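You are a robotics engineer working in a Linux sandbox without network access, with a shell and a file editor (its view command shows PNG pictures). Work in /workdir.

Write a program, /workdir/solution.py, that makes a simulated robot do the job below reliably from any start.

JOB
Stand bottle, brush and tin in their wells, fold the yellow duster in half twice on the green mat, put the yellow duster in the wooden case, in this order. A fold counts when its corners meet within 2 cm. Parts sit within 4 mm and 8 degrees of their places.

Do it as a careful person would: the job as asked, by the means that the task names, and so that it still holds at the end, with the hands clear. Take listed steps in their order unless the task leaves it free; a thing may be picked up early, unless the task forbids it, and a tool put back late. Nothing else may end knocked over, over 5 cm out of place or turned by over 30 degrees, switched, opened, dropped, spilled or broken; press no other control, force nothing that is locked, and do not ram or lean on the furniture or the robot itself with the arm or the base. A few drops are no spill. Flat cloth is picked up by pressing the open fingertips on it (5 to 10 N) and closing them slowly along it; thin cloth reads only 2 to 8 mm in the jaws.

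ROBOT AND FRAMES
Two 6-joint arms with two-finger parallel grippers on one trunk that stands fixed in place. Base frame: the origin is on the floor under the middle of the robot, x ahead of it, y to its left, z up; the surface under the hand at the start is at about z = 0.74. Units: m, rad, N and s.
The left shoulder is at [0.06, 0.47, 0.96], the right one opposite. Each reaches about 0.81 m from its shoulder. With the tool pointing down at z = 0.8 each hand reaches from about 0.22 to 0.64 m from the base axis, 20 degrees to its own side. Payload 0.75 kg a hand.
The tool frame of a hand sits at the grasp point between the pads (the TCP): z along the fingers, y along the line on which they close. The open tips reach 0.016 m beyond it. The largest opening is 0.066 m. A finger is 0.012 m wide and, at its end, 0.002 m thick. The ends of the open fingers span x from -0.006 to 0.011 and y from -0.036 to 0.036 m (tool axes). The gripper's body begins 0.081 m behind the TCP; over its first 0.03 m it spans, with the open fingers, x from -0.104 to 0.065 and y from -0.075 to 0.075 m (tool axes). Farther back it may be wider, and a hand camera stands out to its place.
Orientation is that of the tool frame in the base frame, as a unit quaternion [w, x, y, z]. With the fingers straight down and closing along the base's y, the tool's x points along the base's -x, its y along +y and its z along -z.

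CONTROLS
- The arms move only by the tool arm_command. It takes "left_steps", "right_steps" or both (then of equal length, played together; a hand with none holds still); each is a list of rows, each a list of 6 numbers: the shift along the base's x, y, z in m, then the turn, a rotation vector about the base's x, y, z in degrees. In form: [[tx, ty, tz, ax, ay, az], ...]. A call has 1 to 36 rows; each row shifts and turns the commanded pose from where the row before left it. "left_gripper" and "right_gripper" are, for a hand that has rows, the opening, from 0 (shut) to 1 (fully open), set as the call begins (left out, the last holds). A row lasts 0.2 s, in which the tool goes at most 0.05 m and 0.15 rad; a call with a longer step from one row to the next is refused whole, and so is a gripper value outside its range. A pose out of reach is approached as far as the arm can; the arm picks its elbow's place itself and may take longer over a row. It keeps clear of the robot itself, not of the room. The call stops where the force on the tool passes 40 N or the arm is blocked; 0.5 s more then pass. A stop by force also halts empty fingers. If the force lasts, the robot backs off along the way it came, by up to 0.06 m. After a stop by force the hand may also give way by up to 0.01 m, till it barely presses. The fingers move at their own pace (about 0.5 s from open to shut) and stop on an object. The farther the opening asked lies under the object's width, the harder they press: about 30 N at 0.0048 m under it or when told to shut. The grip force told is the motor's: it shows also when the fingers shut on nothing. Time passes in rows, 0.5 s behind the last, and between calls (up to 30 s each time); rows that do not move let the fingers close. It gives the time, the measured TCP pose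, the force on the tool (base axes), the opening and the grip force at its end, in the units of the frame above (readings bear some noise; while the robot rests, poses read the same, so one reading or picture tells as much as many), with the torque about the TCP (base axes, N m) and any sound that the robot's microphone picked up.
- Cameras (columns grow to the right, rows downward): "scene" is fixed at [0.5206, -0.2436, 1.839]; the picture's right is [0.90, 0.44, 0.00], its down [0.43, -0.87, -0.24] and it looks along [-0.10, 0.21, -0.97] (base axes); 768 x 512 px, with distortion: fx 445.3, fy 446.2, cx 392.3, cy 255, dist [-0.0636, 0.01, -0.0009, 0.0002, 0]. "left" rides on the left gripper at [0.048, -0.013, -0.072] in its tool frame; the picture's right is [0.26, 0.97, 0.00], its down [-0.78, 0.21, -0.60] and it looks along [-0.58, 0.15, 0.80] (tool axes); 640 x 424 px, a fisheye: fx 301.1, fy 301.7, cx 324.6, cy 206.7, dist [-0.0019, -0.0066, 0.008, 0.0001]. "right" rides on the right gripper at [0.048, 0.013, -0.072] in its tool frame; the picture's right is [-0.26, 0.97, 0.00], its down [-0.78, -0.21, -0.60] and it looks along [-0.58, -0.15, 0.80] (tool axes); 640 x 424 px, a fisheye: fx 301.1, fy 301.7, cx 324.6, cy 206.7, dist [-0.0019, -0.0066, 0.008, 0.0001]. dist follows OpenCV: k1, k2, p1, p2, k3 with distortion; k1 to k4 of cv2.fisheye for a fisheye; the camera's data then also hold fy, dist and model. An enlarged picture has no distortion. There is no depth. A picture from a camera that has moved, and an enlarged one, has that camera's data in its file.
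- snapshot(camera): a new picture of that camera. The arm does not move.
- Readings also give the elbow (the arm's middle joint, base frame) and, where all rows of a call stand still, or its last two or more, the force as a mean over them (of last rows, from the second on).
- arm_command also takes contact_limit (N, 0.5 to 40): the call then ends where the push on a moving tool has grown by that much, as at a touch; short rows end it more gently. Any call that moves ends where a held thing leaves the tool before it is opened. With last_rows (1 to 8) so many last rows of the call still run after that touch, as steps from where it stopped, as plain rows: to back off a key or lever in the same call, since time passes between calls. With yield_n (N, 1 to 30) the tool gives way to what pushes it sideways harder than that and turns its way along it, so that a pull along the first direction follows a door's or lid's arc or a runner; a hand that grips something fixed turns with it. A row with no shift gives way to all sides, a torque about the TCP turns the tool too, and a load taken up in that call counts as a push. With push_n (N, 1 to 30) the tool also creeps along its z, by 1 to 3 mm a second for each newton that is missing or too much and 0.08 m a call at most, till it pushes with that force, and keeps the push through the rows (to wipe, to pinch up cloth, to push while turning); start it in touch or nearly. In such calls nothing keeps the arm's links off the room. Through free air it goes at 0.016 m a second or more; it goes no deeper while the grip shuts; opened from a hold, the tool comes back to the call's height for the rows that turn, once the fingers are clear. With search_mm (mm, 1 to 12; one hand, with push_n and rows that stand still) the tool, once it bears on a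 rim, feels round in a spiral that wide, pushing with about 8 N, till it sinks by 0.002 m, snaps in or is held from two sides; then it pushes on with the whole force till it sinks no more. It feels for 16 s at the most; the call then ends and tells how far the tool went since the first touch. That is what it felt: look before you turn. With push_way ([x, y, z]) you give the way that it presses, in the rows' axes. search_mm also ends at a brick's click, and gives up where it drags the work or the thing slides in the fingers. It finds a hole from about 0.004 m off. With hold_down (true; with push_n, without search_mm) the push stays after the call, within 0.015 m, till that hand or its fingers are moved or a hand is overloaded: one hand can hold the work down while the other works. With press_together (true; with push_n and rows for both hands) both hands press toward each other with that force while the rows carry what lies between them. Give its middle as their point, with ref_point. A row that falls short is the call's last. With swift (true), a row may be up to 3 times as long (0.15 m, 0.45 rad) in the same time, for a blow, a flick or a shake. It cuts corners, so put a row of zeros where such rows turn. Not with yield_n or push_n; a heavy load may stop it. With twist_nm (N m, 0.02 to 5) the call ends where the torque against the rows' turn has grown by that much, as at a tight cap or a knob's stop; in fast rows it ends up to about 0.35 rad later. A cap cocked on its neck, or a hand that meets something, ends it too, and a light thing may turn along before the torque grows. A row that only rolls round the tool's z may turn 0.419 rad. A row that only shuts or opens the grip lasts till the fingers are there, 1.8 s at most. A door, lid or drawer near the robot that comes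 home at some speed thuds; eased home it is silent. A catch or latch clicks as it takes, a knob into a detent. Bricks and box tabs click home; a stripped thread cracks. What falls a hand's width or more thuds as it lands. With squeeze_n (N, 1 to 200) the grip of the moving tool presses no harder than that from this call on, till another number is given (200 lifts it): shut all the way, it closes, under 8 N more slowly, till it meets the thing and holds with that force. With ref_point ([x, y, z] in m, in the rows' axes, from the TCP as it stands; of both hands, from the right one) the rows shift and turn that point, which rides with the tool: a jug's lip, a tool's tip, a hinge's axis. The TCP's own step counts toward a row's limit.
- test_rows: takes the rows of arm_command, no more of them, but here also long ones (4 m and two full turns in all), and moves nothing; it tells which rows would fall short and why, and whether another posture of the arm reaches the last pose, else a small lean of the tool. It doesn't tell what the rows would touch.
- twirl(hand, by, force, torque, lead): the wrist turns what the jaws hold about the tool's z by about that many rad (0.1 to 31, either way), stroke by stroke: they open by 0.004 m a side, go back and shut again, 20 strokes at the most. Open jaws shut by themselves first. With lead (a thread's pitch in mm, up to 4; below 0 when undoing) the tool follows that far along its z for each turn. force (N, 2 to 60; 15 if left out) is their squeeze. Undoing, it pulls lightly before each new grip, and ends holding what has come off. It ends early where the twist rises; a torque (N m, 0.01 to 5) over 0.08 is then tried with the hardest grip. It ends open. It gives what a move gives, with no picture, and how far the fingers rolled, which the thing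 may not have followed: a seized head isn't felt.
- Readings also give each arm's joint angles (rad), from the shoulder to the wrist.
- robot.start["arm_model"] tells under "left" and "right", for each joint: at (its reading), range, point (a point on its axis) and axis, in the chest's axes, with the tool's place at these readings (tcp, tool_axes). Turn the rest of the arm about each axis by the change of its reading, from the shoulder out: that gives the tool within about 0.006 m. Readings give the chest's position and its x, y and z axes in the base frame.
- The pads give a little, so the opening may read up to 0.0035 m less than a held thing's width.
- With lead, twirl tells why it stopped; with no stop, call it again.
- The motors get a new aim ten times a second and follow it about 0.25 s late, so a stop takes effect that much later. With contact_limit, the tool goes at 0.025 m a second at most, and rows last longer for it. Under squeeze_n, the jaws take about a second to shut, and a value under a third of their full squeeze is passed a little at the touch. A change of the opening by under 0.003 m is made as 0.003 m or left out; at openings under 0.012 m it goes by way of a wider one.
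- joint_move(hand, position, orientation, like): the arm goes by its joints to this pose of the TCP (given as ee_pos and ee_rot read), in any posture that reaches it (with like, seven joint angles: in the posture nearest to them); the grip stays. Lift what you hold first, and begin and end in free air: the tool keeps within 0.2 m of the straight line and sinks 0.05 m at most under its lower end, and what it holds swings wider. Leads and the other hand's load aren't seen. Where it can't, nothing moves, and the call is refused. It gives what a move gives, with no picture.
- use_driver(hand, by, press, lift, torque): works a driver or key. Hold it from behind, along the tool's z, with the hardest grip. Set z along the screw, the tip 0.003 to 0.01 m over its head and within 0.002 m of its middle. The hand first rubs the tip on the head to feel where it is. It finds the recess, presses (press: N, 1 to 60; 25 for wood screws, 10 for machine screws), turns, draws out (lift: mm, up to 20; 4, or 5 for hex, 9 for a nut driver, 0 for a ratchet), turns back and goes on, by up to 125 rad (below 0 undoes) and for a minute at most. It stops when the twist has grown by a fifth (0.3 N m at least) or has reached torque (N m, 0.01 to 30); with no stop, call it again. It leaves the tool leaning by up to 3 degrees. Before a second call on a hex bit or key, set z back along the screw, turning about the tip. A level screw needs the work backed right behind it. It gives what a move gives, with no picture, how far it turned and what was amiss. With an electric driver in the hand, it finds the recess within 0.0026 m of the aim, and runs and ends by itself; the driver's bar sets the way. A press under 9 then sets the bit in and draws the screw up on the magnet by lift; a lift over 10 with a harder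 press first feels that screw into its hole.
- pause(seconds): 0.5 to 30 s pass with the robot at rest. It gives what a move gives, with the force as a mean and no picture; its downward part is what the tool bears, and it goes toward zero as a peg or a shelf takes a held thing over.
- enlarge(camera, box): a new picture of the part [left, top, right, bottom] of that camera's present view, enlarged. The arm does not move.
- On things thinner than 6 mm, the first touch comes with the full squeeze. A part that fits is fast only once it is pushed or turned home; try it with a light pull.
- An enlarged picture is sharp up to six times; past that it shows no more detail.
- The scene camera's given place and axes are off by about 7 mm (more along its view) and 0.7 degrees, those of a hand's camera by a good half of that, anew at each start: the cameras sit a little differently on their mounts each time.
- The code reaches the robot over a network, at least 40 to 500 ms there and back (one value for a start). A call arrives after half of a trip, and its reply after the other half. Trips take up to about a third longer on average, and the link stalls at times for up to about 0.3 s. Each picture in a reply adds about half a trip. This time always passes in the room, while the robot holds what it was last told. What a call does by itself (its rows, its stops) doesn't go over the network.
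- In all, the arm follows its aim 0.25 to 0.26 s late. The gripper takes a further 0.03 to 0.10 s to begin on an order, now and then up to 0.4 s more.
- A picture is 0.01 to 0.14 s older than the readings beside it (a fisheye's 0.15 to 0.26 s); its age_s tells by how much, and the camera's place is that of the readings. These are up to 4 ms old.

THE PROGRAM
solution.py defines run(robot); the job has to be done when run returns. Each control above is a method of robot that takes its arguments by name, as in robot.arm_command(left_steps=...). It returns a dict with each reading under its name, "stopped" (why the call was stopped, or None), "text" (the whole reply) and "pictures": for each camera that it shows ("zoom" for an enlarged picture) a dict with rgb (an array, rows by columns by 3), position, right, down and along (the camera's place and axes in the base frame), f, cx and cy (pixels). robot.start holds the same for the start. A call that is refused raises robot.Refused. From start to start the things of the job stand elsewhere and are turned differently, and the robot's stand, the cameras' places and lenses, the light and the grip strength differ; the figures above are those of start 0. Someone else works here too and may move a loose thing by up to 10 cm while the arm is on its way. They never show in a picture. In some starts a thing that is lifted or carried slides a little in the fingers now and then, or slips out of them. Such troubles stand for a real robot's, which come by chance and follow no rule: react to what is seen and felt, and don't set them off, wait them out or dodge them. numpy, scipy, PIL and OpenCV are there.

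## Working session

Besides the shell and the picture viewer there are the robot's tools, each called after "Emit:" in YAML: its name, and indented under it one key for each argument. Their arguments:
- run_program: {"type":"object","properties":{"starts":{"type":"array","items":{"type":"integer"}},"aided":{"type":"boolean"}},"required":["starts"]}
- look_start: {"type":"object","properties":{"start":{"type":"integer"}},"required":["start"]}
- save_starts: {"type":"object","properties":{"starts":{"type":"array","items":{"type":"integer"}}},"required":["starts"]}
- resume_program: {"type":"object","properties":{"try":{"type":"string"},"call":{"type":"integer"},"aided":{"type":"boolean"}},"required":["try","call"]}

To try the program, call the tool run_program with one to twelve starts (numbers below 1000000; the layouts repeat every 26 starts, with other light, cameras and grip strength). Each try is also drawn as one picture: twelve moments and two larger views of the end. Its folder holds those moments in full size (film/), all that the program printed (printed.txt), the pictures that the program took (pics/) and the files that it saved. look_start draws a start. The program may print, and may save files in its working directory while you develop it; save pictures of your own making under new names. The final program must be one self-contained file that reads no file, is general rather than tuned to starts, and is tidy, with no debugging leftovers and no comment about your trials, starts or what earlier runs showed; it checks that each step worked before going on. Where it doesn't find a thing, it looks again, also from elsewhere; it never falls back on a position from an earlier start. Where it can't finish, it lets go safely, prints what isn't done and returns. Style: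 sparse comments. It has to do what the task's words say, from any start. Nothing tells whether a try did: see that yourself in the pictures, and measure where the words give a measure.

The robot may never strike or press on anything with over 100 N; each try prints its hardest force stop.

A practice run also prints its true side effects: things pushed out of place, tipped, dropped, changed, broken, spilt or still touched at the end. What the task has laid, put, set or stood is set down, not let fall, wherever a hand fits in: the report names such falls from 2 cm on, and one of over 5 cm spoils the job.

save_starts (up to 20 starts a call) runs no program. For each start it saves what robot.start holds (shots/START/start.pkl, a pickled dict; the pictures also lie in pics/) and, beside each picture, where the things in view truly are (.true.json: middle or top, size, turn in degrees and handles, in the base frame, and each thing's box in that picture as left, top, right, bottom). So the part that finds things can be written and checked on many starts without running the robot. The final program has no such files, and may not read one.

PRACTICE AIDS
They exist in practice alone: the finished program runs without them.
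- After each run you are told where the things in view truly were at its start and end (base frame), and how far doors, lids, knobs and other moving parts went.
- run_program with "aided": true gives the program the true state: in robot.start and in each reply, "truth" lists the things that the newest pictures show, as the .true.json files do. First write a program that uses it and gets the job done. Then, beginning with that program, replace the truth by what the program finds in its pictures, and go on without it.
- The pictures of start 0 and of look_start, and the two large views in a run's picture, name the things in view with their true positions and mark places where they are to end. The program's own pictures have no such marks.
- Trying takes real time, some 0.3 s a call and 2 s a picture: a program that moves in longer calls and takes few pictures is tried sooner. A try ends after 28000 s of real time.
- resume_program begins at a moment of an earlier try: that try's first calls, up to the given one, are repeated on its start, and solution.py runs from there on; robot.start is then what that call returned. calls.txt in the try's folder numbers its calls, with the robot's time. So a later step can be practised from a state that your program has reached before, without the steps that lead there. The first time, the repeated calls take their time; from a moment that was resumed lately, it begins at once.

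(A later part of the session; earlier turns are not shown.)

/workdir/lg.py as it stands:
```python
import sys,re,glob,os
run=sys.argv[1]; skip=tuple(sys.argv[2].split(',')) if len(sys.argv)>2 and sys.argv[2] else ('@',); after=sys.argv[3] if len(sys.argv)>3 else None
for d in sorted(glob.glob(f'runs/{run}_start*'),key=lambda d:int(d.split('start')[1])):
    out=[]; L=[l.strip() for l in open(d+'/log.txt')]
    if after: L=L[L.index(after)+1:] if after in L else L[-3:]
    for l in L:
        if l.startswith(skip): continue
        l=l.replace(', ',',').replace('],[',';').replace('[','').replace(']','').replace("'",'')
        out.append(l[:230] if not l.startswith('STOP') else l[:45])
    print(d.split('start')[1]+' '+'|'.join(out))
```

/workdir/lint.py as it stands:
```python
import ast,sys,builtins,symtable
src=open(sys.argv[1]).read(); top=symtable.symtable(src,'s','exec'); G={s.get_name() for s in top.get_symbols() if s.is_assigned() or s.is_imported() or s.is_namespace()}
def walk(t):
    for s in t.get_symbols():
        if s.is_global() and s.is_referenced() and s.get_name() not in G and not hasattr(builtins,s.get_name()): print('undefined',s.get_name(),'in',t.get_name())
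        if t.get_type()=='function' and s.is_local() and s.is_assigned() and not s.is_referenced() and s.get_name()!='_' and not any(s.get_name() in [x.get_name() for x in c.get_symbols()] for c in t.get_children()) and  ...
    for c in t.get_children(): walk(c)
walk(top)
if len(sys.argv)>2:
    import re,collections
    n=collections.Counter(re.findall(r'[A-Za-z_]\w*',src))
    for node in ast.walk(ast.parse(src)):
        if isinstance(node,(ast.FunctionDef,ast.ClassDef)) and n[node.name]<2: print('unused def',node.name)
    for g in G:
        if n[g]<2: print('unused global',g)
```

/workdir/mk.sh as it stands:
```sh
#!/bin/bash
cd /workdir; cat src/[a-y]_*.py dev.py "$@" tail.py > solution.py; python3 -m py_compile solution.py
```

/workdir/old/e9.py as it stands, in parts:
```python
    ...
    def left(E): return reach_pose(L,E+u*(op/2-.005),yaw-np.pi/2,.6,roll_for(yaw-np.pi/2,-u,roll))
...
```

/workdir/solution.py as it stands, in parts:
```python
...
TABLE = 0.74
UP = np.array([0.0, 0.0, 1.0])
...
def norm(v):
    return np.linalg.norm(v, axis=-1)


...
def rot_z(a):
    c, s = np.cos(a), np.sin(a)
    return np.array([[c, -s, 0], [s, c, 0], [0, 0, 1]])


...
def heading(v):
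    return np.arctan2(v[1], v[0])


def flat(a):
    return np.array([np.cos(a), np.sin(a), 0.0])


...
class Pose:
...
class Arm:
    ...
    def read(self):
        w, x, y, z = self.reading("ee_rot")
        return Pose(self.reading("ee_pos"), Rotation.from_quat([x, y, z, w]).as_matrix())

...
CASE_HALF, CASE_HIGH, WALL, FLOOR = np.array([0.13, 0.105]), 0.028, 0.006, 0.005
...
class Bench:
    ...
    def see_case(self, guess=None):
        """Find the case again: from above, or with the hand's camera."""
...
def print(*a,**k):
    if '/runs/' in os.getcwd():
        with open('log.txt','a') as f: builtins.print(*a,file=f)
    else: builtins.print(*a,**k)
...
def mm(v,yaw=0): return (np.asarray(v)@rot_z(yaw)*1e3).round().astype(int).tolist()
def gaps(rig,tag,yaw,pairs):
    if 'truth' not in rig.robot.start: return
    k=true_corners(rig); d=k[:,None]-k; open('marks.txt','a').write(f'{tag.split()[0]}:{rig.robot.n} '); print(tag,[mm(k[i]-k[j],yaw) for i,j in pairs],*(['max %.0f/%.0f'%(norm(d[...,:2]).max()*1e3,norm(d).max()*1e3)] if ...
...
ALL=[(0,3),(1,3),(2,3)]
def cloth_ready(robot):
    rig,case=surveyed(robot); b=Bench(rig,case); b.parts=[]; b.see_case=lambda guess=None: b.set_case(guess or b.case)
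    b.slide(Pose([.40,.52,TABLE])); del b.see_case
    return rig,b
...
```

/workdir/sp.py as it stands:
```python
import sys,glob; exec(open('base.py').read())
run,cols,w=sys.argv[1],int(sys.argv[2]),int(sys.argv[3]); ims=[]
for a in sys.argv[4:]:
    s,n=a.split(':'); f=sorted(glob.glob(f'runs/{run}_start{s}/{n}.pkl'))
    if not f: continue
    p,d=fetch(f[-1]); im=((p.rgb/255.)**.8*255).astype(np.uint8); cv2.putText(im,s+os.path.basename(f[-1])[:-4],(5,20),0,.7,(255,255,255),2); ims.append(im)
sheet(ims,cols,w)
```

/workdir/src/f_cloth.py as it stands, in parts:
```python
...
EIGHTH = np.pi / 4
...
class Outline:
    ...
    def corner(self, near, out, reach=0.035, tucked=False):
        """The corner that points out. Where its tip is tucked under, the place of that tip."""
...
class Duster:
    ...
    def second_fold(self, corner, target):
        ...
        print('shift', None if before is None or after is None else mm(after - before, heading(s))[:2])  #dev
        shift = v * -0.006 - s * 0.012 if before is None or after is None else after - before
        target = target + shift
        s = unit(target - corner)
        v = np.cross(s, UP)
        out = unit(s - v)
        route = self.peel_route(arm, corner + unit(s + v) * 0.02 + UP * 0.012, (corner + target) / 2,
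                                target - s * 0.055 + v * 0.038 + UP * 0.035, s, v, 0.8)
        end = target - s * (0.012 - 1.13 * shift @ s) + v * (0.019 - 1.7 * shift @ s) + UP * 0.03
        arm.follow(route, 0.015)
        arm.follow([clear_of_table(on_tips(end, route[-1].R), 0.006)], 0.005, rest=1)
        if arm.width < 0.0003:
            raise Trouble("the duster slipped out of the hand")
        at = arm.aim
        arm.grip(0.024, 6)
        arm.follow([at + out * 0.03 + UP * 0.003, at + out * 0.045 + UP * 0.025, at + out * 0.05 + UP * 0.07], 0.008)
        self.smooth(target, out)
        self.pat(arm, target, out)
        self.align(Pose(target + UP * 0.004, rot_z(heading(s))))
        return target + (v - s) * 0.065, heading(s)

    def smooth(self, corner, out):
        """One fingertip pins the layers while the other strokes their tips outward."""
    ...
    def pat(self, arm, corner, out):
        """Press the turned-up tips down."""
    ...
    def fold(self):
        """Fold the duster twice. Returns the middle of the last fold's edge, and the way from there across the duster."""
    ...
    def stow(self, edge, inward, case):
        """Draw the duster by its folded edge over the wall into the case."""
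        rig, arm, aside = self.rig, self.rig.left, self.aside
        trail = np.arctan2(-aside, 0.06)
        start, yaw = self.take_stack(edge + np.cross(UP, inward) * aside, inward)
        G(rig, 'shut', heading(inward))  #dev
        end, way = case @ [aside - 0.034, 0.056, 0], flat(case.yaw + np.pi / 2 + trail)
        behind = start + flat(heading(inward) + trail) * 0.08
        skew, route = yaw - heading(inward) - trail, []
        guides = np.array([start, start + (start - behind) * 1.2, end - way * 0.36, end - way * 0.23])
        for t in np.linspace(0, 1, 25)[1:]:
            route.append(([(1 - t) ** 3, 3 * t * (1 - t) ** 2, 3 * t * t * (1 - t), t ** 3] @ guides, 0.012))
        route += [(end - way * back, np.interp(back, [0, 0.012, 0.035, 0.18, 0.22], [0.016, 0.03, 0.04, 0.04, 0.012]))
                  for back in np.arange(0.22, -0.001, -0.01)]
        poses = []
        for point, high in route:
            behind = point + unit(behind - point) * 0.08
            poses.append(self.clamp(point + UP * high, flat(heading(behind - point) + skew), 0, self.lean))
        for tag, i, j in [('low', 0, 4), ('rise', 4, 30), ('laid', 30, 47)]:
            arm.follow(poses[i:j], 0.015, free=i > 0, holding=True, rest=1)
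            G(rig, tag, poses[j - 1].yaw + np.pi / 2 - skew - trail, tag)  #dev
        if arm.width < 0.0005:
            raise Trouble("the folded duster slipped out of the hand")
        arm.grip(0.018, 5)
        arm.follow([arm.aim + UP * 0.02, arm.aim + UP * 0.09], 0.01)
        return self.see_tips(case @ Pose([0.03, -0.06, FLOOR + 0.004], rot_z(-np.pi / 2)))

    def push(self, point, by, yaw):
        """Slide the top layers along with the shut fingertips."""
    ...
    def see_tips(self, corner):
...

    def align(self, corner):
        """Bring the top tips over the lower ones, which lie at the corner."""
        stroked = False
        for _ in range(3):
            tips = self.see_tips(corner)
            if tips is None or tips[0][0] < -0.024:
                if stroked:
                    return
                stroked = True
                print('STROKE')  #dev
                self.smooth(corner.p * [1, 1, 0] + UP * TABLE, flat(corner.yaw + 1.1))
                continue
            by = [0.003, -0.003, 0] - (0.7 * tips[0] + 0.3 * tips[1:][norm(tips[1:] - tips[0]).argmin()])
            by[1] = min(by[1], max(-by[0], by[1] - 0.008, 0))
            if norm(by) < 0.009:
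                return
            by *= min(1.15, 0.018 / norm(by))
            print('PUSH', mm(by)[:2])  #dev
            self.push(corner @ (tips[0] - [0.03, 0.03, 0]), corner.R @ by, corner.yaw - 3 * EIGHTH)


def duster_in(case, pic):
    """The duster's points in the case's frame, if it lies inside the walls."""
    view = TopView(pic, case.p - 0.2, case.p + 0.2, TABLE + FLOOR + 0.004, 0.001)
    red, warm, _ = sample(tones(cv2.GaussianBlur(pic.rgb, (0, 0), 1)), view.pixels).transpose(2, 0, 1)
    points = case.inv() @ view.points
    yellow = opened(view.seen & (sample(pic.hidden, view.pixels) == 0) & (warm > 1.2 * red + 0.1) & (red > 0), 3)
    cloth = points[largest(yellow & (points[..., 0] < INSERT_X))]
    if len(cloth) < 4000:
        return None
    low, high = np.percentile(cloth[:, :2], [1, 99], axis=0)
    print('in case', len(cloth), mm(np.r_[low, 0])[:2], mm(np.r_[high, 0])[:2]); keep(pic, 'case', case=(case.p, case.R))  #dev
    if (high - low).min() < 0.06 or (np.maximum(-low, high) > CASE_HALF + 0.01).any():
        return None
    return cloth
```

Emit:
run_program:
  starts: [0,2,3,5,7,10,13,14,16,22,28,29]
  aided: true

```text
start 0: the program ran to its end; ended at 273 s after 153 calls; force stops 1, the hardest at 40 N; side effects: none; picture: runs/133_start0/film.png
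truly, at the start (base frame, m): fluid bottle middle [0.514, 0.292, 0.782], turned -84.0 degrees; record brush middle [0.303, 0.301, 0.759], turned 68.0 degrees; putty tin middle [0.591, 0.306, 0.757], turned -131.0 degrees; yellow duster middle [0.525, -0.204, 0.74], its own corners [[0.407, -0.043, 0.741], [0.382, -0.331, 0.741], [0.634, -0.359, 0.741], [0.659, -0.071, 0.743]], 100% lying open; green mat top [0.435, -0.03, 0.74], turned 90.0 degrees; wooden case top [0.496, 0.11, 0.745], turned -90.0 degrees; wooden case middle [0.525, 0.11, 0.755], turned -90.0 degrees
truly, at the end (base frame, m): fluid bottle middle [0.465, 0.649, 0.782], turned 33.0 degrees; record brush middle [0.245, 0.388, 0.759], turned 127.0 degrees; putty tin middle [0.566, 0.544, 0.757], turned 76.0 degrees; yellow duster middle [0.347, 0.526, 0.749], its own corners [[0.384, 0.45, 0.751], [0.402, 0.457, 0.747], [0.417, 0.463, 0.747], [0.394, 0.447, 0.746]], 29% lying open; green mat top [0.435, -0.03, 0.74], turned 90.0 degrees; wooden case top [0.353, 0.53, 0.745], turned -91.0 degrees; wooden case middle [0.382, 0.529, 0.755], turned -91.0 degrees; switch spacer middle [0.475, -0.668, 0.807], turned -90.0 degrees; switch spacer middle [0.475, -0.732, 0.807], turned -90.0 degrees; green wafer middle [0.475, -0.7, 0.795], turned -90.0 degrees; selector base middle [0.475, -0.7, 0.8], turned -90.0 degrees; scrap tray middle [0.49, -0.5, 0.752], turned -90.0 degrees; new wafer middle [0.45, -0.895, 0.765], turned -90.0 degrees

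start 2: the program ran to its end; ended at 204 s after 123 calls; force stops 1, the hardest at 40 N; side effects: none; picture: runs/133_start2/film.png
truly, at the start (base frame, m): fluid bottle middle [0.62, 0.411, 0.782], turned -1.0 degrees; record brush middle [0.516, 0.405, 0.759], turned -2.0 degrees; putty tin middle [0.314, 0.382, 0.757], turned -145.0 degrees; yellow duster middle [0.555, -0.097, 0.74], its own corners [[0.384, 0.004, 0.741], [0.474, -0.271, 0.741], [0.717, -0.196, 0.741], [0.627, 0.078, 0.743]], 100% lying open; green mat top [0.435, 0.07, 0.74], turned 90.0 degrees; wooden case top [0.496, 0.21, 0.745], turned -90.0 degrees
truly, at the end (base frame, m): fluid bottle middle [0.621, 0.437, 0.782], turned -38.0 degrees; record brush middle [0.421, 0.641, 0.759], turned 0.0 degrees; putty tin middle [0.245, 0.421, 0.757], turned -28.0 degrees; yellow duster middle [0.374, 0.544, 0.75], its own corners [[0.429, 0.472, 0.747], [0.426, 0.474, 0.752], [0.43, 0.476, 0.753], [0.421, 0.465, 0.746]], 25% lying open; green mat top [0.435, 0.07, 0.74], turned 90.0 degrees; wooden case top [0.367, 0.522, 0.745], turned -90.0 degrees; wooden case middle [0.396, 0.522, 0.755], turned -90.0 degrees; switch spacer middle [0.475, -0.632, 0.807], turned -90.0 degrees; green wafer middle [0.475, -0.6, 0.795], turned -90.0 degrees; switch spacer middle [0.475, -0.568, 0.807], turned -90.0 degrees; switch spacer middle [0.475, -0.568, 0.783], turned -90.0 degrees; selector base middle [0.475, -0.6, 0.8], turned -90.0 degrees; new wafer middle [0.45, -0.795, 0.765], turned -90.0 degrees; scale plate middle [0.545, -0.795, 0.764], turned -90.0 degrees; parking board middle [0.55, -0.795, 0.751], turned -90.0 degrees; scrap tray middle [0.49, -0.4, 0.752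], turned -90.0 degrees

start 3: the program ran to its end; ended at 221 s after 120 calls; force stops 0; side effects: none; picture: runs/133_start3/film.png
truly, at the start (base frame, m): fluid bottle middle [0.598, 0.371, 0.782], turned 158.0 degrees; record brush middle [0.685, 0.352, 0.759], turned 141.0 degrees; putty tin middle [0.308, 0.308, 0.757], turned 151.0 degrees; yellow duster middle [0.498, -0.175, 0.74], its own corners [[0.372, -0.02, 0.741], [0.362, -0.309, 0.741], [0.615, -0.323, 0.741], [0.625, -0.035, 0.743]], 100% lying open; green mat top [0.435, 0.02, 0.74], turned 90.0 degrees; wooden case top [0.496, 0.16, 0.745], turned -90.0 degrees
truly, at the end (base frame, m): fluid bottle middle [0.584, 0.5, 0.782], turned 40.0 degrees; record brush middle [0.685, 0.352, 0.759], turned 141.0 degrees; putty tin middle [0.271, 0.323, 0.757], turned -170.0 degrees; yellow duster middle [0.369, 0.52, 0.75], its own corners [[0.425, 0.447, 0.748], [0.427, 0.453, 0.757], [0.434, 0.465, 0.757], [0.423, 0.447, 0.746]], 27% lying open; green mat top [0.435, 0.02, 0.74], turned 90.0 degrees; wooden case top [0.367, 0.52, 0.745], turned -91.0 degrees; wooden case middle [0.396, 0.52, 0.755], turned -91.0 degrees; switch spacer middle [0.475, -0.682, 0.807], turned -90.0 degrees; switch spacer middle [0.475, -0.618, 0.807], turned -90.0 degrees; green wafer middle [0.475, -0.65, 0.795], turned -90.0 degrees; switch spacer middle [0.475, -0.618, 0.783], turned -90.0 degrees; selector base middle [0.475, -0.65, 0.8], turned -90.0 degrees; new wafer middle [0.45, -0.845, 0.765], turned -90.0 degrees; scrap tray middle [0.49, -0.45, 0.752], turned -90.0 degrees; scale plate middle [0.545, -0.845, 0.764], turned -90.0 degrees; parking board middle [0.55, -0.845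, 0.751], turned -90.0 degrees

start 5: the program ran to its end; ended at 299 s after 153 calls; force stops 0; side effects: none; picture: runs/133_start5/film.png
truly, at the start (base frame, m): fluid bottle middle [0.699, 0.239, 0.782], turned 128.0 degrees; record brush middle [0.219, 0.2, 0.759], turned -72.0 degrees; putty tin middle [0.565, 0.284, 0.757], turned -22.0 degrees; yellow duster middle [0.568, -0.205, 0.74], its own corners [[0.402, -0.096, 0.741], [0.479, -0.374, 0.741], [0.725, -0.312, 0.741], [0.648, -0.034, 0.743]], 100% lying open; green mat top [0.435, -0.03, 0.74], turned 90.0 degrees; wooden case top [0.496, 0.11, 0.745], turned -90.0 degrees; wooden case middle [0.525, 0.11, 0.755], turned -90.0 degrees
truly, at the end (base frame, m): fluid bottle middle [0.699, 0.239, 0.782], turned 128.0 degrees; record brush middle [0.219, 0.2, 0.759], turned -72.0 degrees; putty tin middle [0.521, 0.642, 0.757], turned 170.0 degrees; yellow duster middle [0.372, 0.536, 0.749], its own corners [[0.4, 0.456, 0.751], [0.411, 0.458, 0.756], [0.45, 0.471, 0.746], [0.4, 0.447, 0.746]], 31% lying open; green mat top [0.435, -0.03, 0.74], turned 90.0 degrees; wooden case top [0.372, 0.52, 0.745], turned -91.0 degrees; wooden case middle [0.401, 0.52, 0.755], turned -91.0 degrees; switch spacer middle [0.475, -0.668, 0.807], turned -90.0 degrees; switch spacer middle [0.475, -0.732, 0.807], turned -90.0 degrees; green wafer middle [0.475, -0.7, 0.795], turned -90.0 degrees; switch spacer middle [0.475, -0.668, 0.783], turned -90.0 degrees; selector base middle [0.475, -0.7, 0.8], turned -90.0 degrees; scrap tray middle [0.49, -0.5, 0.752], turned -90.0 degrees; new wafer middle [0.45, -0.895, 0.765], turned -90.0 degrees

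start 7: the program ran to its end; ended at 222 s after 133 calls; force stops 1, the hardest at 40 N; side effects: none; picture: runs/133_start7/film.png
truly, at the start (base frame, m): fluid bottle middle [0.598, 0.258, 0.782], turned -57.0 degrees; record brush middle [0.428, 0.308, 0.759], turned -35.0 degrees; putty tin middle [0.57, 0.319, 0.757], turned -83.0 degrees; yellow duster middle [0.516, -0.206, 0.74], its own corners [[0.422, -0.03, 0.741], [0.356, -0.311, 0.741], [0.602, -0.375, 0.741], [0.668, -0.093, 0.743]], 100% lying open; green mat top [0.435, -0.03, 0.74], turned 90.0 degrees; wooden case top [0.496, 0.11, 0.745], turned -90.0 degrees; wooden case middle [0.525, 0.11, 0.755], turned -90.0 degrees
truly, at the end (base frame, m): fluid bottle middle [0.583, 0.494, 0.782], turned 85.0 degrees; record brush middle [0.32, 0.646, 0.759], turned -1.0 degrees; putty tin middle [0.521, 0.647, 0.757], turned 148.0 degrees; yellow duster middle [0.37, 0.524, 0.748], its own corners [[0.425, 0.448, 0.75], [0.423, 0.448, 0.752], [0.428, 0.459, 0.753], [0.415, 0.448, 0.746]], 27% lying open; green mat top [0.435, -0.03, 0.74], turned 90.0 degrees; wooden case top [0.365, 0.525, 0.745], turned -91.0 degrees; wooden case middle [0.394, 0.525, 0.755], turned -91.0 degrees; switch spacer middle [0.475, -0.668, 0.807], turned -90.0 degrees; switch spacer middle [0.475, -0.732, 0.807], turned -90.0 degrees; green wafer middle [0.475, -0.7, 0.795], turned -90.0 degrees; switch spacer middle [0.475, -0.668, 0.783], turned -90.0 degrees; selector base middle [0.475, -0.7, 0.8], turned -90.0 degrees; scrap tray middle [0.49, -0.5, 0.752], turned -90.0 degrees; new wafer middle [0.45, -0.895, 0.765], turned -90.0 degrees

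start 10: the program ran to its end; ended at 247 s after 147 calls; force stops 1, the hardest at 40 N; side effects: none; picture: runs/133_start10/film.png
truly, at the start (base frame, m): fluid bottle middle [0.644, 0.43, 0.782], turned 54.0 degrees; record brush middle [0.479, 0.422, 0.759], turned 15.0 degrees; putty tin middle [0.575, 0.385, 0.757], turned -39.0 degrees; yellow duster middle [0.55, -0.104, 0.74], its own corners [[0.44, 0.063, 0.741], [0.401, -0.224, 0.741], [0.651, -0.264, 0.741], [0.691, 0.022, 0.743]], 100% lying open; green mat top [0.435, 0.07, 0.74], turned 90.0 degrees; wooden case top [0.496, 0.21, 0.745], turned -90.0 degrees; wooden case middle [0.525, 0.21, 0.755], turned -90.0 degrees
truly, at the end (base frame, m): fluid bottle middle [0.644, 0.43, 0.782], turned 54.0 degrees; record brush middle [0.404, 0.649, 0.759], turned -22.0 degrees; putty tin middle [0.536, 0.633, 0.757], turned 162.0 degrees; yellow duster middle [0.382, 0.524, 0.748], its own corners [[0.438, 0.443, 0.751], [0.429, 0.447, 0.76], [0.438, 0.47, 0.757], [0.422, 0.44, 0.746]], 27% lying open; green mat top [0.435, 0.07, 0.74], turned 90.0 degrees; wooden case top [0.373, 0.514, 0.745], turned -92.0 degrees; wooden case middle [0.402, 0.513, 0.755], turned -92.0 degrees; switch spacer middle [0.475, -0.632, 0.807], turned -90.0 degrees; green wafer middle [0.475, -0.6, 0.795], turned -90.0 degrees; switch spacer middle [0.475, -0.568, 0.807], turned -90.0 degrees; switch spacer middle [0.475, -0.568, 0.783], turned -90.0 degrees; new wafer middle [0.45, -0.795, 0.765], turned -90.0 degrees; selector base middle [0.475, -0.6, 0.8], turned -90.0 degrees; scale plate middle [0.545, -0.795, 0.764], turned -90.0 degrees; parking board middle [0.55, -0.795, 0.751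], turned -90.0 degrees

start 13: the program ran to its end; ended at 256 s after 120 calls; force stops 1, the hardest at 40 N; side effects: none; picture: runs/133_start13/film.png
truly, at the start (base frame, m): fluid bottle middle [0.661, 0.303, 0.782], turned -94.0 degrees; record brush middle [0.467, 0.367, 0.759], turned -27.0 degrees; putty tin middle [0.346, 0.286, 0.757], turned -169.0 degrees; yellow duster middle [0.499, -0.167, 0.74], its own corners [[0.367, -0.018, 0.741], [0.369, -0.307, 0.741], [0.622, -0.31, 0.741], [0.62, -0.021, 0.743]], 100% lying open; green mat top [0.435, 0.02, 0.74], turned 90.0 degrees; wooden case top [0.496, 0.16, 0.745], turned -90.0 degrees; wooden case middle [0.525, 0.16, 0.755], turned -90.0 degrees
truly, at the end (base frame, m): fluid bottle middle [0.661, 0.303, 0.782], turned -94.0 degrees; record brush middle [0.384, 0.661, 0.759], turned -21.0 degrees; putty tin middle [0.274, 0.334, 0.757], turned -41.0 degrees; yellow duster middle [0.369, 0.522, 0.75], its own corners [[0.407, 0.444, 0.747], [0.419, 0.448, 0.748], [0.426, 0.448, 0.751], [0.412, 0.441, 0.746]], 27% lying open; green mat top [0.435, 0.02, 0.74], turned 90.0 degrees; wooden case top [0.37, 0.517, 0.745], turned -92.0 degrees; wooden case middle [0.399, 0.516, 0.755], turned -92.0 degrees; switch spacer middle [0.475, -0.682, 0.807], turned -90.0 degrees; switch spacer middle [0.475, -0.618, 0.807], turned -90.0 degrees; green wafer middle [0.475, -0.65, 0.795], turned -90.0 degrees; switch spacer middle [0.475, -0.618, 0.783], turned -90.0 degrees; selector base middle [0.475, -0.65, 0.8], turned -90.0 degrees; new wafer middle [0.45, -0.845, 0.765], turned -90.0 degrees; scrap tray middle [0.49, -0.45, 0.752], turned -90.0 degrees; scale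 plate middle [0.545, -0.845, 0.764], turned -90.0 degrees; parking board middle [0.55, -0.845, 0.751], turned -90.0 degrees

start 14: the program ran to its end; ended at 248 s after 136 calls; force stops 2, the hardest at 40 N; side effects: none; picture: runs/133_start14/film.png
truly, at the start (base frame, m): fluid bottle middle [0.555, 0.272, 0.782], turned -86.0 degrees; record brush middle [0.319, 0.129, 0.759], turned -114.0 degrees; putty tin middle [0.406, 0.213, 0.757], turned -65.0 degrees; yellow duster middle [0.464, -0.269, 0.74], its own corners [[0.341, -0.111, 0.741], [0.325, -0.4, 0.741], [0.578, -0.42, 0.741], [0.594, -0.132, 0.743]], 100% lying open; green mat top [0.435, -0.08, 0.74], turned 90.0 degrees; wooden case top [0.496, 0.06, 0.745], turned -90.0 degrees; wooden case middle [0.525, 0.06, 0.755], turned -90.0 degrees
truly, at the end (base frame, m): fluid bottle middle [0.519, 0.643, 0.782], turned 97.0 degrees; record brush middle [0.293, 0.142, 0.759], turned -86.0 degrees; putty tin middle [0.348, 0.658, 0.757], turned 146.0 degrees; yellow duster middle [0.374, 0.524, 0.751], its own corners [[0.411, 0.448, 0.751], [0.427, 0.45, 0.753], [0.429, 0.452, 0.754], [0.414, 0.445, 0.746]], 26% lying open; green mat top [0.435, -0.08, 0.74], turned 90.0 degrees; wooden case top [0.378, 0.531, 0.745], turned -94.0 degrees; wooden case middle [0.407, 0.529, 0.755], turned -94.0 degrees; switch spacer middle [0.475, -0.718, 0.807], turned -90.0 degrees; green wafer middle [0.475, -0.75, 0.795], turned -90.0 degrees; switch spacer middle [0.475, -0.718, 0.783], turned -90.0 degrees; switch spacer middle [0.475, -0.782, 0.807], turned -90.0 degrees; selector base middle [0.475, -0.75, 0.8], turned -90.0 degrees; scrap tray middle [0.49, -0.55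, 0.752], turned -90.0 degrees; new wafer middle [0.45, -0.945, 0.765], turned -90.0 degrees

start 16: the program ran to its end; ended at 205 s after 122 calls; force stops 1, the hardest at 40 N; side effects: none; picture: runs/133_start16/film.png
truly, at the start (base frame, m): fluid bottle middle [0.301, 0.289, 0.782], turned -12.0 degrees; record brush middle [0.623, 0.305, 0.759], turned -163.0 degrees; putty tin middle [0.323, 0.181, 0.757], turned 95.0 degrees; yellow duster middle [0.532, -0.204, 0.74], its own corners [[0.409, -0.048, 0.741], [0.394, -0.337, 0.741], [0.647, -0.355, 0.741], [0.662, -0.067, 0.743]], 100% lying open; green mat top [0.435, -0.03, 0.74], turned 90.0 degrees; wooden case top [0.496, 0.11, 0.745], turned -90.0 degrees; wooden case middle [0.525, 0.11, 0.755], turned -90.0 degrees
truly, at the end (base frame, m): fluid bottle middle [0.249, 0.366, 0.782], turned 48.0 degrees; record brush middle [0.606, 0.463, 0.759], turned 125.0 degrees; putty tin middle [0.284, 0.36, 0.757], turned -175.0 degrees; yellow duster middle [0.369, 0.525, 0.75], its own corners [[0.417, 0.451, 0.747], [0.408, 0.456, 0.762], [0.426, 0.453, 0.751], [0.417, 0.446, 0.746]], 26% lying open; green mat top [0.435, -0.03, 0.74], turned 90.0 degrees; wooden case top [0.372, 0.518, 0.745], turned -91.0 degrees; wooden case middle [0.401, 0.518, 0.755], turned -91.0 degrees; switch spacer middle [0.475, -0.668, 0.807], turned -90.0 degrees; switch spacer middle [0.475, -0.732, 0.807], turned -90.0 degrees; green wafer middle [0.475, -0.7, 0.795], turned -90.0 degrees; switch spacer middle [0.475, -0.668, 0.783], turned -90.0 degrees; selector base middle [0.475, -0.7, 0.8], turned -90.0 degrees; new wafer middle [0.45, -0.895, 0.765], turned -90.0 degrees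; scrap tray middle [0.49, -0.5, 0.752], turned -90.0 degrees; scale plate middle [0.545, -0.895, 0.764], turned -90.0 degrees; burnt wafer middle [0.61, -0.71, 0.743], turned -98.0 degrees

start 22: the program ran to its end; ended at 209 s after 125 calls; force stops 1, the hardest at 40 N; side effects: none; picture: runs/133_start22/film.png
truly, at the start (base frame, m): fluid bottle middle [0.701, 0.239, 0.782], turned -169.0 degrees; record brush middle [0.372, 0.361, 0.759], turned 133.0 degrees; putty tin middle [0.455, 0.34, 0.757], turned 44.0 degrees; yellow duster middle [0.549, -0.145, 0.74], its own corners [[0.435, 0.018, 0.741], [0.403, -0.27, 0.741], [0.655, -0.303, 0.741], [0.686, -0.015, 0.743]], 100% lying open; green mat top [0.435, 0.02, 0.74], turned 90.0 degrees; wooden case top [0.496, 0.16, 0.745], turned -90.0 degrees; wooden case middle [0.525, 0.16, 0.755], turned -90.0 degrees
truly, at the end (base frame, m): fluid bottle middle [0.701, 0.239, 0.782], turned -169.0 degrees; record brush middle [0.256, 0.597, 0.759], turned -102.0 degrees; putty tin middle [0.37, 0.666, 0.757], turned -4.0 degrees; yellow duster middle [0.374, 0.534, 0.75], its own corners [[0.418, 0.451, 0.75], [0.424, 0.469, 0.749], [0.433, 0.47, 0.75], [0.421, 0.447, 0.746]], 28% lying open; green mat top [0.435, 0.02, 0.74], turned 90.0 degrees; wooden case top [0.376, 0.518, 0.745], turned -91.0 degrees; wooden case middle [0.405, 0.517, 0.755], turned -91.0 degrees; switch spacer middle [0.475, -0.682, 0.807], turned -90.0 degrees; switch spacer middle [0.475, -0.618, 0.807], turned -90.0 degrees; green wafer middle [0.475, -0.65, 0.795], turned -90.0 degrees; switch spacer middle [0.475, -0.618, 0.783], turned -90.0 degrees; selector base middle [0.475, -0.65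, 0.8], turned -90.0 degrees; new wafer middle [0.45, -0.845, 0.765], turned -90.0 degrees; scrap tray middle [0.49, -0.45, 0.752], turned -90.0 degrees; scale plate middle [0.545, -0.845, 0.764], turned -90.0 degrees; parking board middle [0.55, -0.845, 0.751], turned -90.0 degrees

start 28: the program ran to its end; ended at 200 s after 120 calls; force stops 1, the hardest at 40 N; side effects: none; picture: runs/133_start28/film.png
truly, at the start (base frame, m): fluid bottle middle [0.62, 0.411, 0.782], turned -1.0 degrees; record brush middle [0.516, 0.405, 0.759], turned -2.0 degrees; putty tin middle [0.314, 0.382, 0.757], turned -145.0 degrees; yellow duster middle [0.555, -0.097, 0.74], its own corners [[0.384, 0.004, 0.741], [0.474, -0.27, 0.741], [0.717, -0.196, 0.741], [0.627, 0.078, 0.743]], 100% lying open; green mat top [0.435, 0.07, 0.74], turned 90.0 degrees; wooden case top [0.496, 0.21, 0.745], turned -90.0 degrees; wooden case middle [0.525, 0.21, 0.755], turned -90.0 degrees
truly, at the end (base frame, m): fluid bottle middle [0.62, 0.439, 0.782], turned -34.0 degrees; record brush middle [0.419, 0.64, 0.759], turned 0.0 degrees; putty tin middle [0.246, 0.419, 0.757], turned -35.0 degrees; yellow duster middle [0.364, 0.525, 0.749], its own corners [[0.419, 0.447, 0.746], [0.411, 0.452, 0.755], [0.411, 0.453, 0.756], [0.411, 0.45, 0.746]], 27% lying open; green mat top [0.435, 0.07, 0.74], turned 90.0 degrees; wooden case top [0.367, 0.52, 0.745], turned -90.0 degrees; wooden case middle [0.396, 0.52, 0.755], turned -90.0 degrees; switch spacer middle [0.475, -0.632, 0.807], turned -90.0 degrees; green wafer middle [0.475, -0.6, 0.795], turned -90.0 degrees; switch spacer middle [0.475, -0.568, 0.807], turned -90.0 degrees; switch spacer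 middle [0.475, -0.632, 0.783], turned -90.0 degrees; switch spacer middle [0.475, -0.568, 0.783], turned -90.0 degrees; selector base middle [0.475, -0.6, 0.8], turned -90.0 degrees; new wafer middle [0.45, -0.795, 0.765], turned -90.0 degrees; scale plate middle [0.545, -0.795, 0.764], turned -90.0 degrees; parking board middle [0.55, -0.795, 0.751], turned -90.0 degrees

start 29: the program ran to its end; ended at 248 s after 150 calls; force stops 1, the hardest at 40 N; side effects: none; picture: runs/133_start29/film.png
truly, at the start (base frame, m): fluid bottle middle [0.598, 0.371, 0.782], turned 158.0 degrees; record brush middle [0.685, 0.352, 0.759], turned 141.0 degrees; putty tin middle [0.308, 0.308, 0.757], turned 151.0 degrees; yellow duster middle [0.498, -0.175, 0.74], its own corners [[0.372, -0.02, 0.741], [0.362, -0.309, 0.741], [0.615, -0.323, 0.741], [0.625, -0.035, 0.743]], 100% lying open; green mat top [0.435, 0.02, 0.74], turned 90.0 degrees; wooden case top [0.496, 0.16, 0.745], turned -90.0 degrees
truly, at the end (base frame, m): fluid bottle middle [0.584, 0.507, 0.782], turned 34.0 degrees; record brush middle [0.685, 0.352, 0.759], turned 141.0 degrees; putty tin middle [0.275, 0.324, 0.757], turned -166.0 degrees; yellow duster middle [0.372, 0.532, 0.75], its own corners [[0.424, 0.46, 0.747], [0.425, 0.461, 0.757], [0.426, 0.461, 0.758], [0.422, 0.459, 0.746]], 25% lying open; green mat top [0.435, 0.02, 0.74], turned 90.0 degrees; wooden case top [0.366, 0.52, 0.745], turned -91.0 degrees; wooden case middle [0.395, 0.519, 0.755], turned -91.0 degrees; switch spacer middle [0.475, -0.682, 0.807], turned -90.0 degrees; switch spacer middle [0.475, -0.618, 0.807], turned -90.0 degrees; green wafer middle [0.475, -0.65, 0.795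], turned -90.0 degrees; switch spacer middle [0.475, -0.618, 0.783], turned -90.0 degrees; selector base middle [0.475, -0.65, 0.8], turned -90.0 degrees; new wafer middle [0.45, -0.845, 0.765], turned -90.0 degrees; scrap tray middle [0.49, -0.45, 0.752], turned -90.0 degrees; scale plate middle [0.545, -0.845, 0.764], turned -90.0 degrees; parking board middle [0.55, -0.845, 0.751], turned -90.0 degrees
```

```bash
cd /workdir && python3 lg.py 133 'land,astride,blunt,dep,G ,pin,off,at ,survey,case,wall,duster,scoop,STOP,below,up2,in case,size,e1,shift,spread,sweep,MAT,low'; for s in 2 3 5 10; do echo $s $(grep -h '^sweep' runs/133_start$s/log.txt | cut -c6- | tr '\n' '|'); done
```

```text
0 V 0.022|AL 4,-9,1;7,18,2;10,16,2 max 27/27|tips 14,12 14,11 13,12|PUSH -10,-15|AL 6,-8,1;4,13,3;9,10,3 max 20/20|tips 7,6 10,4 7,6|PUSH -4,-10|AL 6,-8,0;5,13,3;10,5,2 max 21/21|tips 12,-1 12,-2 8,7|PUSH -11,-2|shut3 3.6|shut 3,-9,2;-1,9,2;0,9,3 max 18/18|Dmove 3,-1|rise 3,-9,5;-7,10,1;-13,21,1 max 34/35|laid -3,-10,5;-10,8,1;-16,22,1 max 35/35|AL -3,-10,5;-10,8,1;-17,23,1 max 35/36|tips 2,6 18,-17 2,6
2 V 0.04|AL 0,1,0;6,-6,8;4,-1,9 max 9/12|tips 6,-2 8,-8 0,0|shut3 3.2|shut 1,1,0;4,-7,6;2,-3,8 max 9/10|Dmove 2,-3|rise -3,3,0;-1,-3,4;-3,0,5 max 6/7|laid -7,8,1;-9,5,7;-11,9,7 max 14/16|AL -7,8,1;-9,5,6;-11,9,7 max 14/16|tips -13,2 -2,-7 -9,2
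3 V 0.022|AL 4,-5,1;0,-4,10;-1,-7,10 max 7/12|tips 0,-12 5,-9 0,-4|shut3 2.3|shut 7,-5,1;4,-6,10;-3,-4,10 max 11/14|Dmove 1,-2|rise 6,-3,1;1,-3,11;-10,2,12 max 16/20|laid 0,2,3;-6,4,10;-19,12,10 max 22/25|AL 0,2,2;-6,4,11;-18,11,11 max 21/24|tips -7,11 13,0 -5,11
5 V 0.04|AL -8,-1,0;4,14,3;-2,30,0 max 32/32|tips 0,25 36,-92 -2,28|PUSH 2,-18|AL -7,-1,1;6,13,4;2,30,1 max 32/32|tips 7,10 12,-6 6,11|PUSH -4,-16|AL -7,-1,1;7,12,4;5,27,1 max 31/31|tips 11,-8 11,-8 11,-8|PUSH -9,6|shut3 2.4|shut -4,-2,1;2,5,8;-7,33,0 max 35/35|Dmove 12,-5|rise -4,-2,4;-6,9,10;-18,44,0 max 48/48|laid -9,0,5;-11,11,10;-24,50,0 max 55/55|AL -9,0,5;-11,11,10;-25,49,0 max 55/55|tips -13,18 12,-30 -13,18
7 V 0.022|AL 1,7,4;7,-2,7;-1,-1,8 max 11/11|tips 2,-5 10,-5 2,4|shut3 3.2|shut 2,8,4;7,-1,6;-2,1,7 max 11/11|Dmove 0,-1|rise 2,8,5;4,0,7;-5,3,7 max 9/9|laid 0,10,4;0,8,6;-12,13,6 max 18/19|AL 0,10,4;0,8,6;-11,13,7 max 17/18|tips 2,5 14,0 2,5
10 V 0.04|AL 4,11,4;9,1,13;-13,1,10 max 22/22|tips 12,-4 14,-5 8,7|PUSH -11,1|AL 4,11,4;8,1,12;-16,2,10 max 24/24|tips -12,-4 13,-4 8,7|PUSH 10,-3|AL 4,11,4;8,0,13;-6,-3,11 max 18/19|tips 0,-8 13,-5 8,7|shut3 2.9|shut 3,12,4;5,-1,14;-16,2,11 max 22/24|Dmove 1,0|rise 2,13,4;0,1,14;-22,6,14 max 25/27|laid -3,16,5;-7,6,15;-31,15,13 max 34/37|AL -3,16,5;-7,7,14;-30,15,11 max 34/36|tips -20,6 11,-10 8,7
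13 V 0.022|AL 5,-7,0;0,4,4;3,3,4 max 12/13|tips 4,2 5,0 4,2|shut3 2.9|shut 4,-8,0;-1,3,3;2,3,4 max 12/13|Dmove 4,-1|rise 1,-7,0;-5,6,3;-5,11,5 max 19/19|laid -3,-5,1;-8,7,2;-8,14,5 max 20/20|AL -3,-5,1;-7,7,2;-7,14,5 max 19/20|tips 8,-3 17,-17 10,-3
14 V 0.04|AL 5,-5,1;9,15,5;6,17,6 max 21/22|tips 10,13 10,13 9,14|PUSH -8,-16|AL 6,-5,1;8,12,5;6,8,6 max 17/18|tips -8,2 9,6 8,7|shut3 2.8|shut 5,-6,2;4,7,5;3,5,6 max 13/13|Dmove 5,1|rise 2,-5,2;0,9,4;-2,9,5 max 15/16|laid -3,-3,5;-5,12,6;-7,15,7 max 18/19|AL -3,-3,5;-5,13,7;-7,15,8 max 18/19|tips 5,-4 12,-20 6,-4
16 V 0.022|AL -6,-1,1;7,-11,14;4,-3,5 max 16/21|tips 7,-1 7,0 1,4|shut3 2.7|shut -6,0,1;-2,-13,16;-1,-2,6 max 13/21|Dmove 6,-4|rise -3,-1,1;-5,-10,17;-3,3,7 max 14/21|laid -5,0,1;-10,-9,16;-6,7,6 max 16/21|AL -5,0,1;-10,-9,16;-7,9,5 max 18/21|tips 0,-8 10,-16 4,-8
22 V 0.04|AL 1,-4,0;3,-5,5;6,-4,6 max 7/9|tips 8,-5 8,-5 0,0|shut3 5.0|shut 1,-5,1;-8,-4,4;-8,1,6 max 10/11|Dmove 23,-8|rise -1,-4,3;-18,0,4;-18,6,5 max 21/21|laid -4,-3,4;-22,3,3;-23,12,4 max 26/26|AL -4,-3,4;-22,3,3;-23,12,4 max 26/26|tips -14,-4 10,-16 -13,-4
28 V 0.022|AL 5,5,1;10,-7,4;8,-6,5 max 13/14|tips 10,-8 10,-10 6,2|shut3 2.9|shut 7,4,1;8,-8,5;7,-6,6 max 12/13|Dmove 4,-2|rise 7,3,1;5,-8,6;3,-6,7 max 11/12|laid 2,8,0;-3,0,9;-4,0,10 max 10/14|AL 3,8,0;-2,0,9;-3,0,10 max 10/14|tips 8,-19 14,-10 14,-10
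29 V 0.04|AL -2,-3,1;5,-1,9;7,-2,9 max 9/12|tips -23,-2 10,-6 0,-2|PUSH 18,-1|AL -2,-2,1;10,-2,8;20,-5,7 max 22/23|tips 24,-9 24,-9 1,-3|PUSH -17,5|AL -4,-1,1;8,1,9;15,-1,9 max 19/21|tips 2,0 2,0 2,0|shut3 2.6|shut 0,-1,1;7,-3,10;9,-5,10 max 10/14|Dmove 11,-6|rise 1,-2,0;6,-4,8;5,-4,9 max 7/11|laid -1,2,1;-2,2,11;-3,4,12 max 5/13|AL -1,2,1;-2,3,11;-2,4,12 max 4/13|tips 0,1 2,0 2,1
2 47 48 z1.3 in13 l-0.10 F11| 42 43 z1.3 in16 l-0.11 F11| 36 35 z1.3 in22 l-0.13 F12| 30 29 z1.4 in27 l-0.15 F12| 25 26 z1.0 in30 l-0.18 F17| 19 19 z1.5 in34 l-0.24 F1| 14 14 z7.6 in35 l-0.32 F2| 8 8 z3.5 in36 l-0.33 F2| 0 8 z3.7 in36 l-0.32 F1|
3 30 30 z-0.3 in7 l-0.16 F13| 24 25 z0.0 in8 l-0.20 F14| 19 17 z0.1 in14 l-0.25 F14| 13 14 z0.3 in20 l-0.32 F5| 8 8 z0.8 in22 l-0.32 F3| 0 3 z0.6 in23 l-0.33 F8|
5 47 47 z1.9 in15 l-0.10 F11| 42 42 z1.6 in16 l-0.11 F14| 36 37 z1.9 in23 l-0.14 F10| 30 29 z1.8 in27 l-0.16 F13| 25 25 z1.8 in33 l-0.21 F13| 19 19 z2.0 in32 l-0.26 F16| 14 14 z2.3 in37 l-0.32 F8| 8 7 z2.3 in37 l-0.32 F7| 0 2 z2.4 in39 l-0.33 F10|
10 47 48 z0.9 in13 l-0.09 F10| 42 44 z1.0 in16 l-0.11 F12| 36 36 z1.0 in22 l-0.12 F10| 30 31 z1.0 in29 l-0.15 F11| 25 24 z1.0 in30 l-0.18 F15| 19 17 z1.2 in31 l-0.24 F4| 14 12 z9.0 in38 l-0.31 F3| 8 11 z9.4 in38 l-0.31 F1| 0 3 z4.9 in39 l-0.32 F2|
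```

```bash
cd /workdir && python3 sp.py 133 4 400 0:low 2:low 3:low 5:low 7:low 10:low 13:low 14:low 16:low 22:low 28:low 29:low
```

```text
(no output)
```

View /workdir/v/a.png

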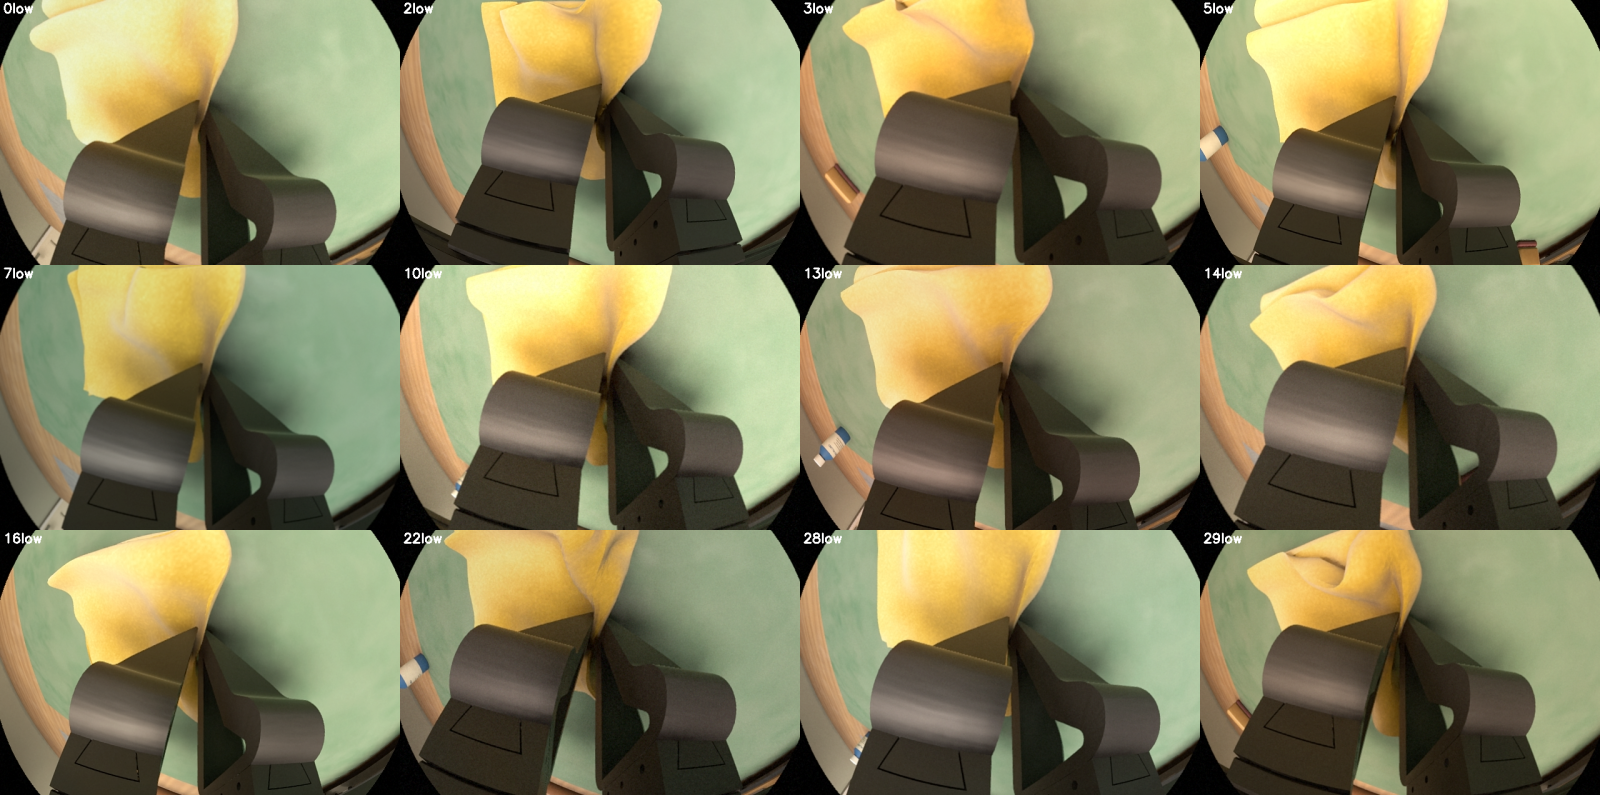

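```bash
cd /workdir && python3 - <<'E'
s=open('src/f_cloth.py').read()
s=s.replace("""        end = target - s * (0.012 - 1.13 * shift @ s) + v * (0.019 - 1.7 * shift @ s) + UP * 0.03
""","""        end = target - s * (0.012 - 1.13 * shift @ s) + v * (0.028 - 1.7 * shift @ s) + UP * 0.03
""")
s=s.replace("""        self.smooth(target, out)
        self.pat(arm, target, out)
        self.align(Pose(target + UP * 0.004, rot_z(heading(s))))
""","""        self.smooth(target + v * 0.008, out)
        self.pat(arm, target + v * 0.008, out)
        self.align(Pose(target + UP * 0.004, rot_z(heading(s))), -0.008, 0.007, True)
""")
s=s.replace("""        return self.see_tips(case @ Pose([0.03, -0.06, FLOOR + 0.004], rot_z(-np.pi / 2)))""","""        return self.align(case @ Pose([0.03, -0.07, FLOOR + 0.004], rot_z(-np.pi / 2)), 0.003, 0.011, False)""")
a=s.index("    def align(self"); b=s.index("def duster_in(")
s=s[:a]+'''    def align(self, corner, lead, leeway, on_mat):
        """Swivel the top layers until their tips lie beside the lower ones by the lead. Returns the spread seen."""
        out, side, spread = flat(0.72), flat(0.72 + np.pi / 2), np.inf
        for pushes_left in (2, 1, 0):
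            tips = self.see_tips(corner)
            if tips is None:
                continue
            top, spread = tips[0], norm(tips[:, None] - tips).max()
            if on_mat and top[0] < -0.02 and top[1] > tips[2][1] - 0.006 and norm(top - tips[2]) > 0.012:
                top = tips[1]
                print('DOUBT')  #dev
            lower = [tip for tip in tips[1:] if 0.006 < norm(tip - top) < 0.05] + [np.zeros(3)] * on_mat
            if not lower or not pushes_left:
                break
            gap = np.mean(lower, axis=0) - top
            by = side * (gap @ side + lead) + out * max(0, gap @ out - 0.006)
            if norm(by) < leeway:
                break
            by *= min(1.1, 0.02 / norm(by))
            print('PUSH', mm(by, 0.72)[:2])  #dev
            self.push(corner @ (top - out * 0.04), corner.R @ by, corner.yaw - 3 * EIGHTH)
        return spread


'''+s[b:]
open('src/f_cloth.py','w').write(s)
E
cat > x4.py <<'E'
def G(rig, tag, yaw, name=None):
    if tag!='shut': return
    rig.where = rig.left.tip * [1, 1, 0] + UP * TABLE
    gaps(rig, tag, yaw, ALL)
def run(robot):
    rig,b=cloth_ready(robot); d=Duster(rig); b.see_case()
    d.aside=0.0; d.lean=.25; d.depths=(.022,.024,.02); d.thick=.005
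    edge, inward = d.fold(); d.stow(edge, inward, b.case)
E
cat > rt.py <<'E'
import sys,re,glob,numpy as np
R=np.array([[np.cos(.72),-np.sin(.72)],[np.sin(.72),np.cos(.72)]])
for f in sorted(glob.glob(f'runs/{sys.argv[1]}_*/log.txt'),key=lambda f:int(f.split('start')[1].split('/')[0])):
    out=[]
    for l in open(f):
        w=l.split()
        if not w: continue
        if w[0] in('AL','shut','CASE','END') and 'max' in l:
            v=np.array(re.findall(r'-?\d+',l.split('max')[0]),float).reshape(3,3)[:,:2]@R
            out.append({'AL':'','shut':'SH ','CASE':'CASE ','END':'END '}[w[0]]+' '.join('%d,%d'%tuple(x.round()) for x in v)+' <'+w[-1]+'>')
        elif w[0] in('PUSH','DOUBT','AGAIN','STROKE','shut3','Not','UNWIND','REDO'): out.append(l.strip().replace(', ',','))
        elif w[0]=='tips' and len(w)==1: out.append('NOTIPS')
    print(f.split('start')[1].split('/')[0],' | '.join(out))
E
./mk.sh x4.py && python3 lint.py solution.py; python3 rt.py 133
```

```text
0 -3,-9 17,9 18,5 <27/27> | PUSH [-10,-15] | -1,-10 12,7 13,2 <20/20> | PUSH [-4,-10] | -1,-10 12,6 11,-3 <21/21> | PUSH [-11,-2] | shut3 3.6 | SH -4,-9 5,7 6,7 <18/18> | -9,-6 -2,13 2,29 <35/36>
2 1,1 1,-8 2,-3 <9/12> | shut3 3.2 | SH 1,0 -2,-8 0,-4 <9/10> | 0,11 -3,10 -2,14 <14/16>
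3 0,-6 -3,-3 -5,-5 <7/12> | shut3 2.3 | SH 2,-8 -1,-7 -5,-1 <11/14> | 1,2 -2,7 -6,20 <21/24>
5 -7,5 12,8 18,24 <32/32> | PUSH [2,-18] | -6,4 13,6 21,21 <32/32> | PUSH [-4,-16] | -6,4 13,4 22,17 <31/31> | PUSH [-9,6] | shut3 2.4 | SH -4,1 5,2 16,29 <35/35> | -7,6 -1,16 14,53 <55/55>
7 5,5 4,-6 -1,0 <11/11> | shut3 3.2 | SH 7,5 5,-5 -1,2 <11/11> | 7,8 5,6 0,17 <17/18>
10 10,6 7,-5 -9,9 <22/22> | PUSH [-11,1] | 10,6 7,-5 -11,12 <24/24> | PUSH [10,-3] | 10,6 6,-5 -6,2 <18/19> | shut3 2.9 | SH 10,7 3,-4 -11,12 <22/24> | 8,14 -1,10 -13,31 <34/36>
13 -1,-9 3,3 4,0 <12/13> | shut3 2.9 | SH -2,-9 1,3 3,1 <12/13> | -6,-2 -1,10 4,15 <19/20>
14 0,-7 17,5 16,9 <21/22> | PUSH [-8,-16] | 1,-8 14,4 10,2 <17/18> | shut3 2.8 | SH 0,-8 8,3 6,2 <13/13> | -4,0 5,13 5,16 <18/19>
16 -5,3 -2,-13 1,-5 <16/21> | shut3 2.7 | SH -5,4 -10,-8 -2,-1 <13/21> | -4,3 -13,0 1,11 <18/21>
22 -2,-4 -1,-6 2,-7 <7/9> | shut3 5.0 | SH -3,-4 -9,2 -5,6 <10/11> | -5,0 -15,17 -9,24 <26/26>
28 7,0 3,-12 2,-10 <13/14> | shut3 2.9 | SH 8,-2 1,-11 1,-9 <12/13> | 8,4 -2,1 -2,2 <10/14>
29 -3,-1 3,-4 4,-6 <9/12> | PUSH [18,-1] | -3,0 6,-8 12,-17 <22/23> | PUSH [-17,5] | -4,2 7,-5 11,-11 <19/21> | shut3 2.6 | SH -1,-1 3,-7 3,-10 <10/14> | 1,2 0,4 1,4 <4/13>
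```

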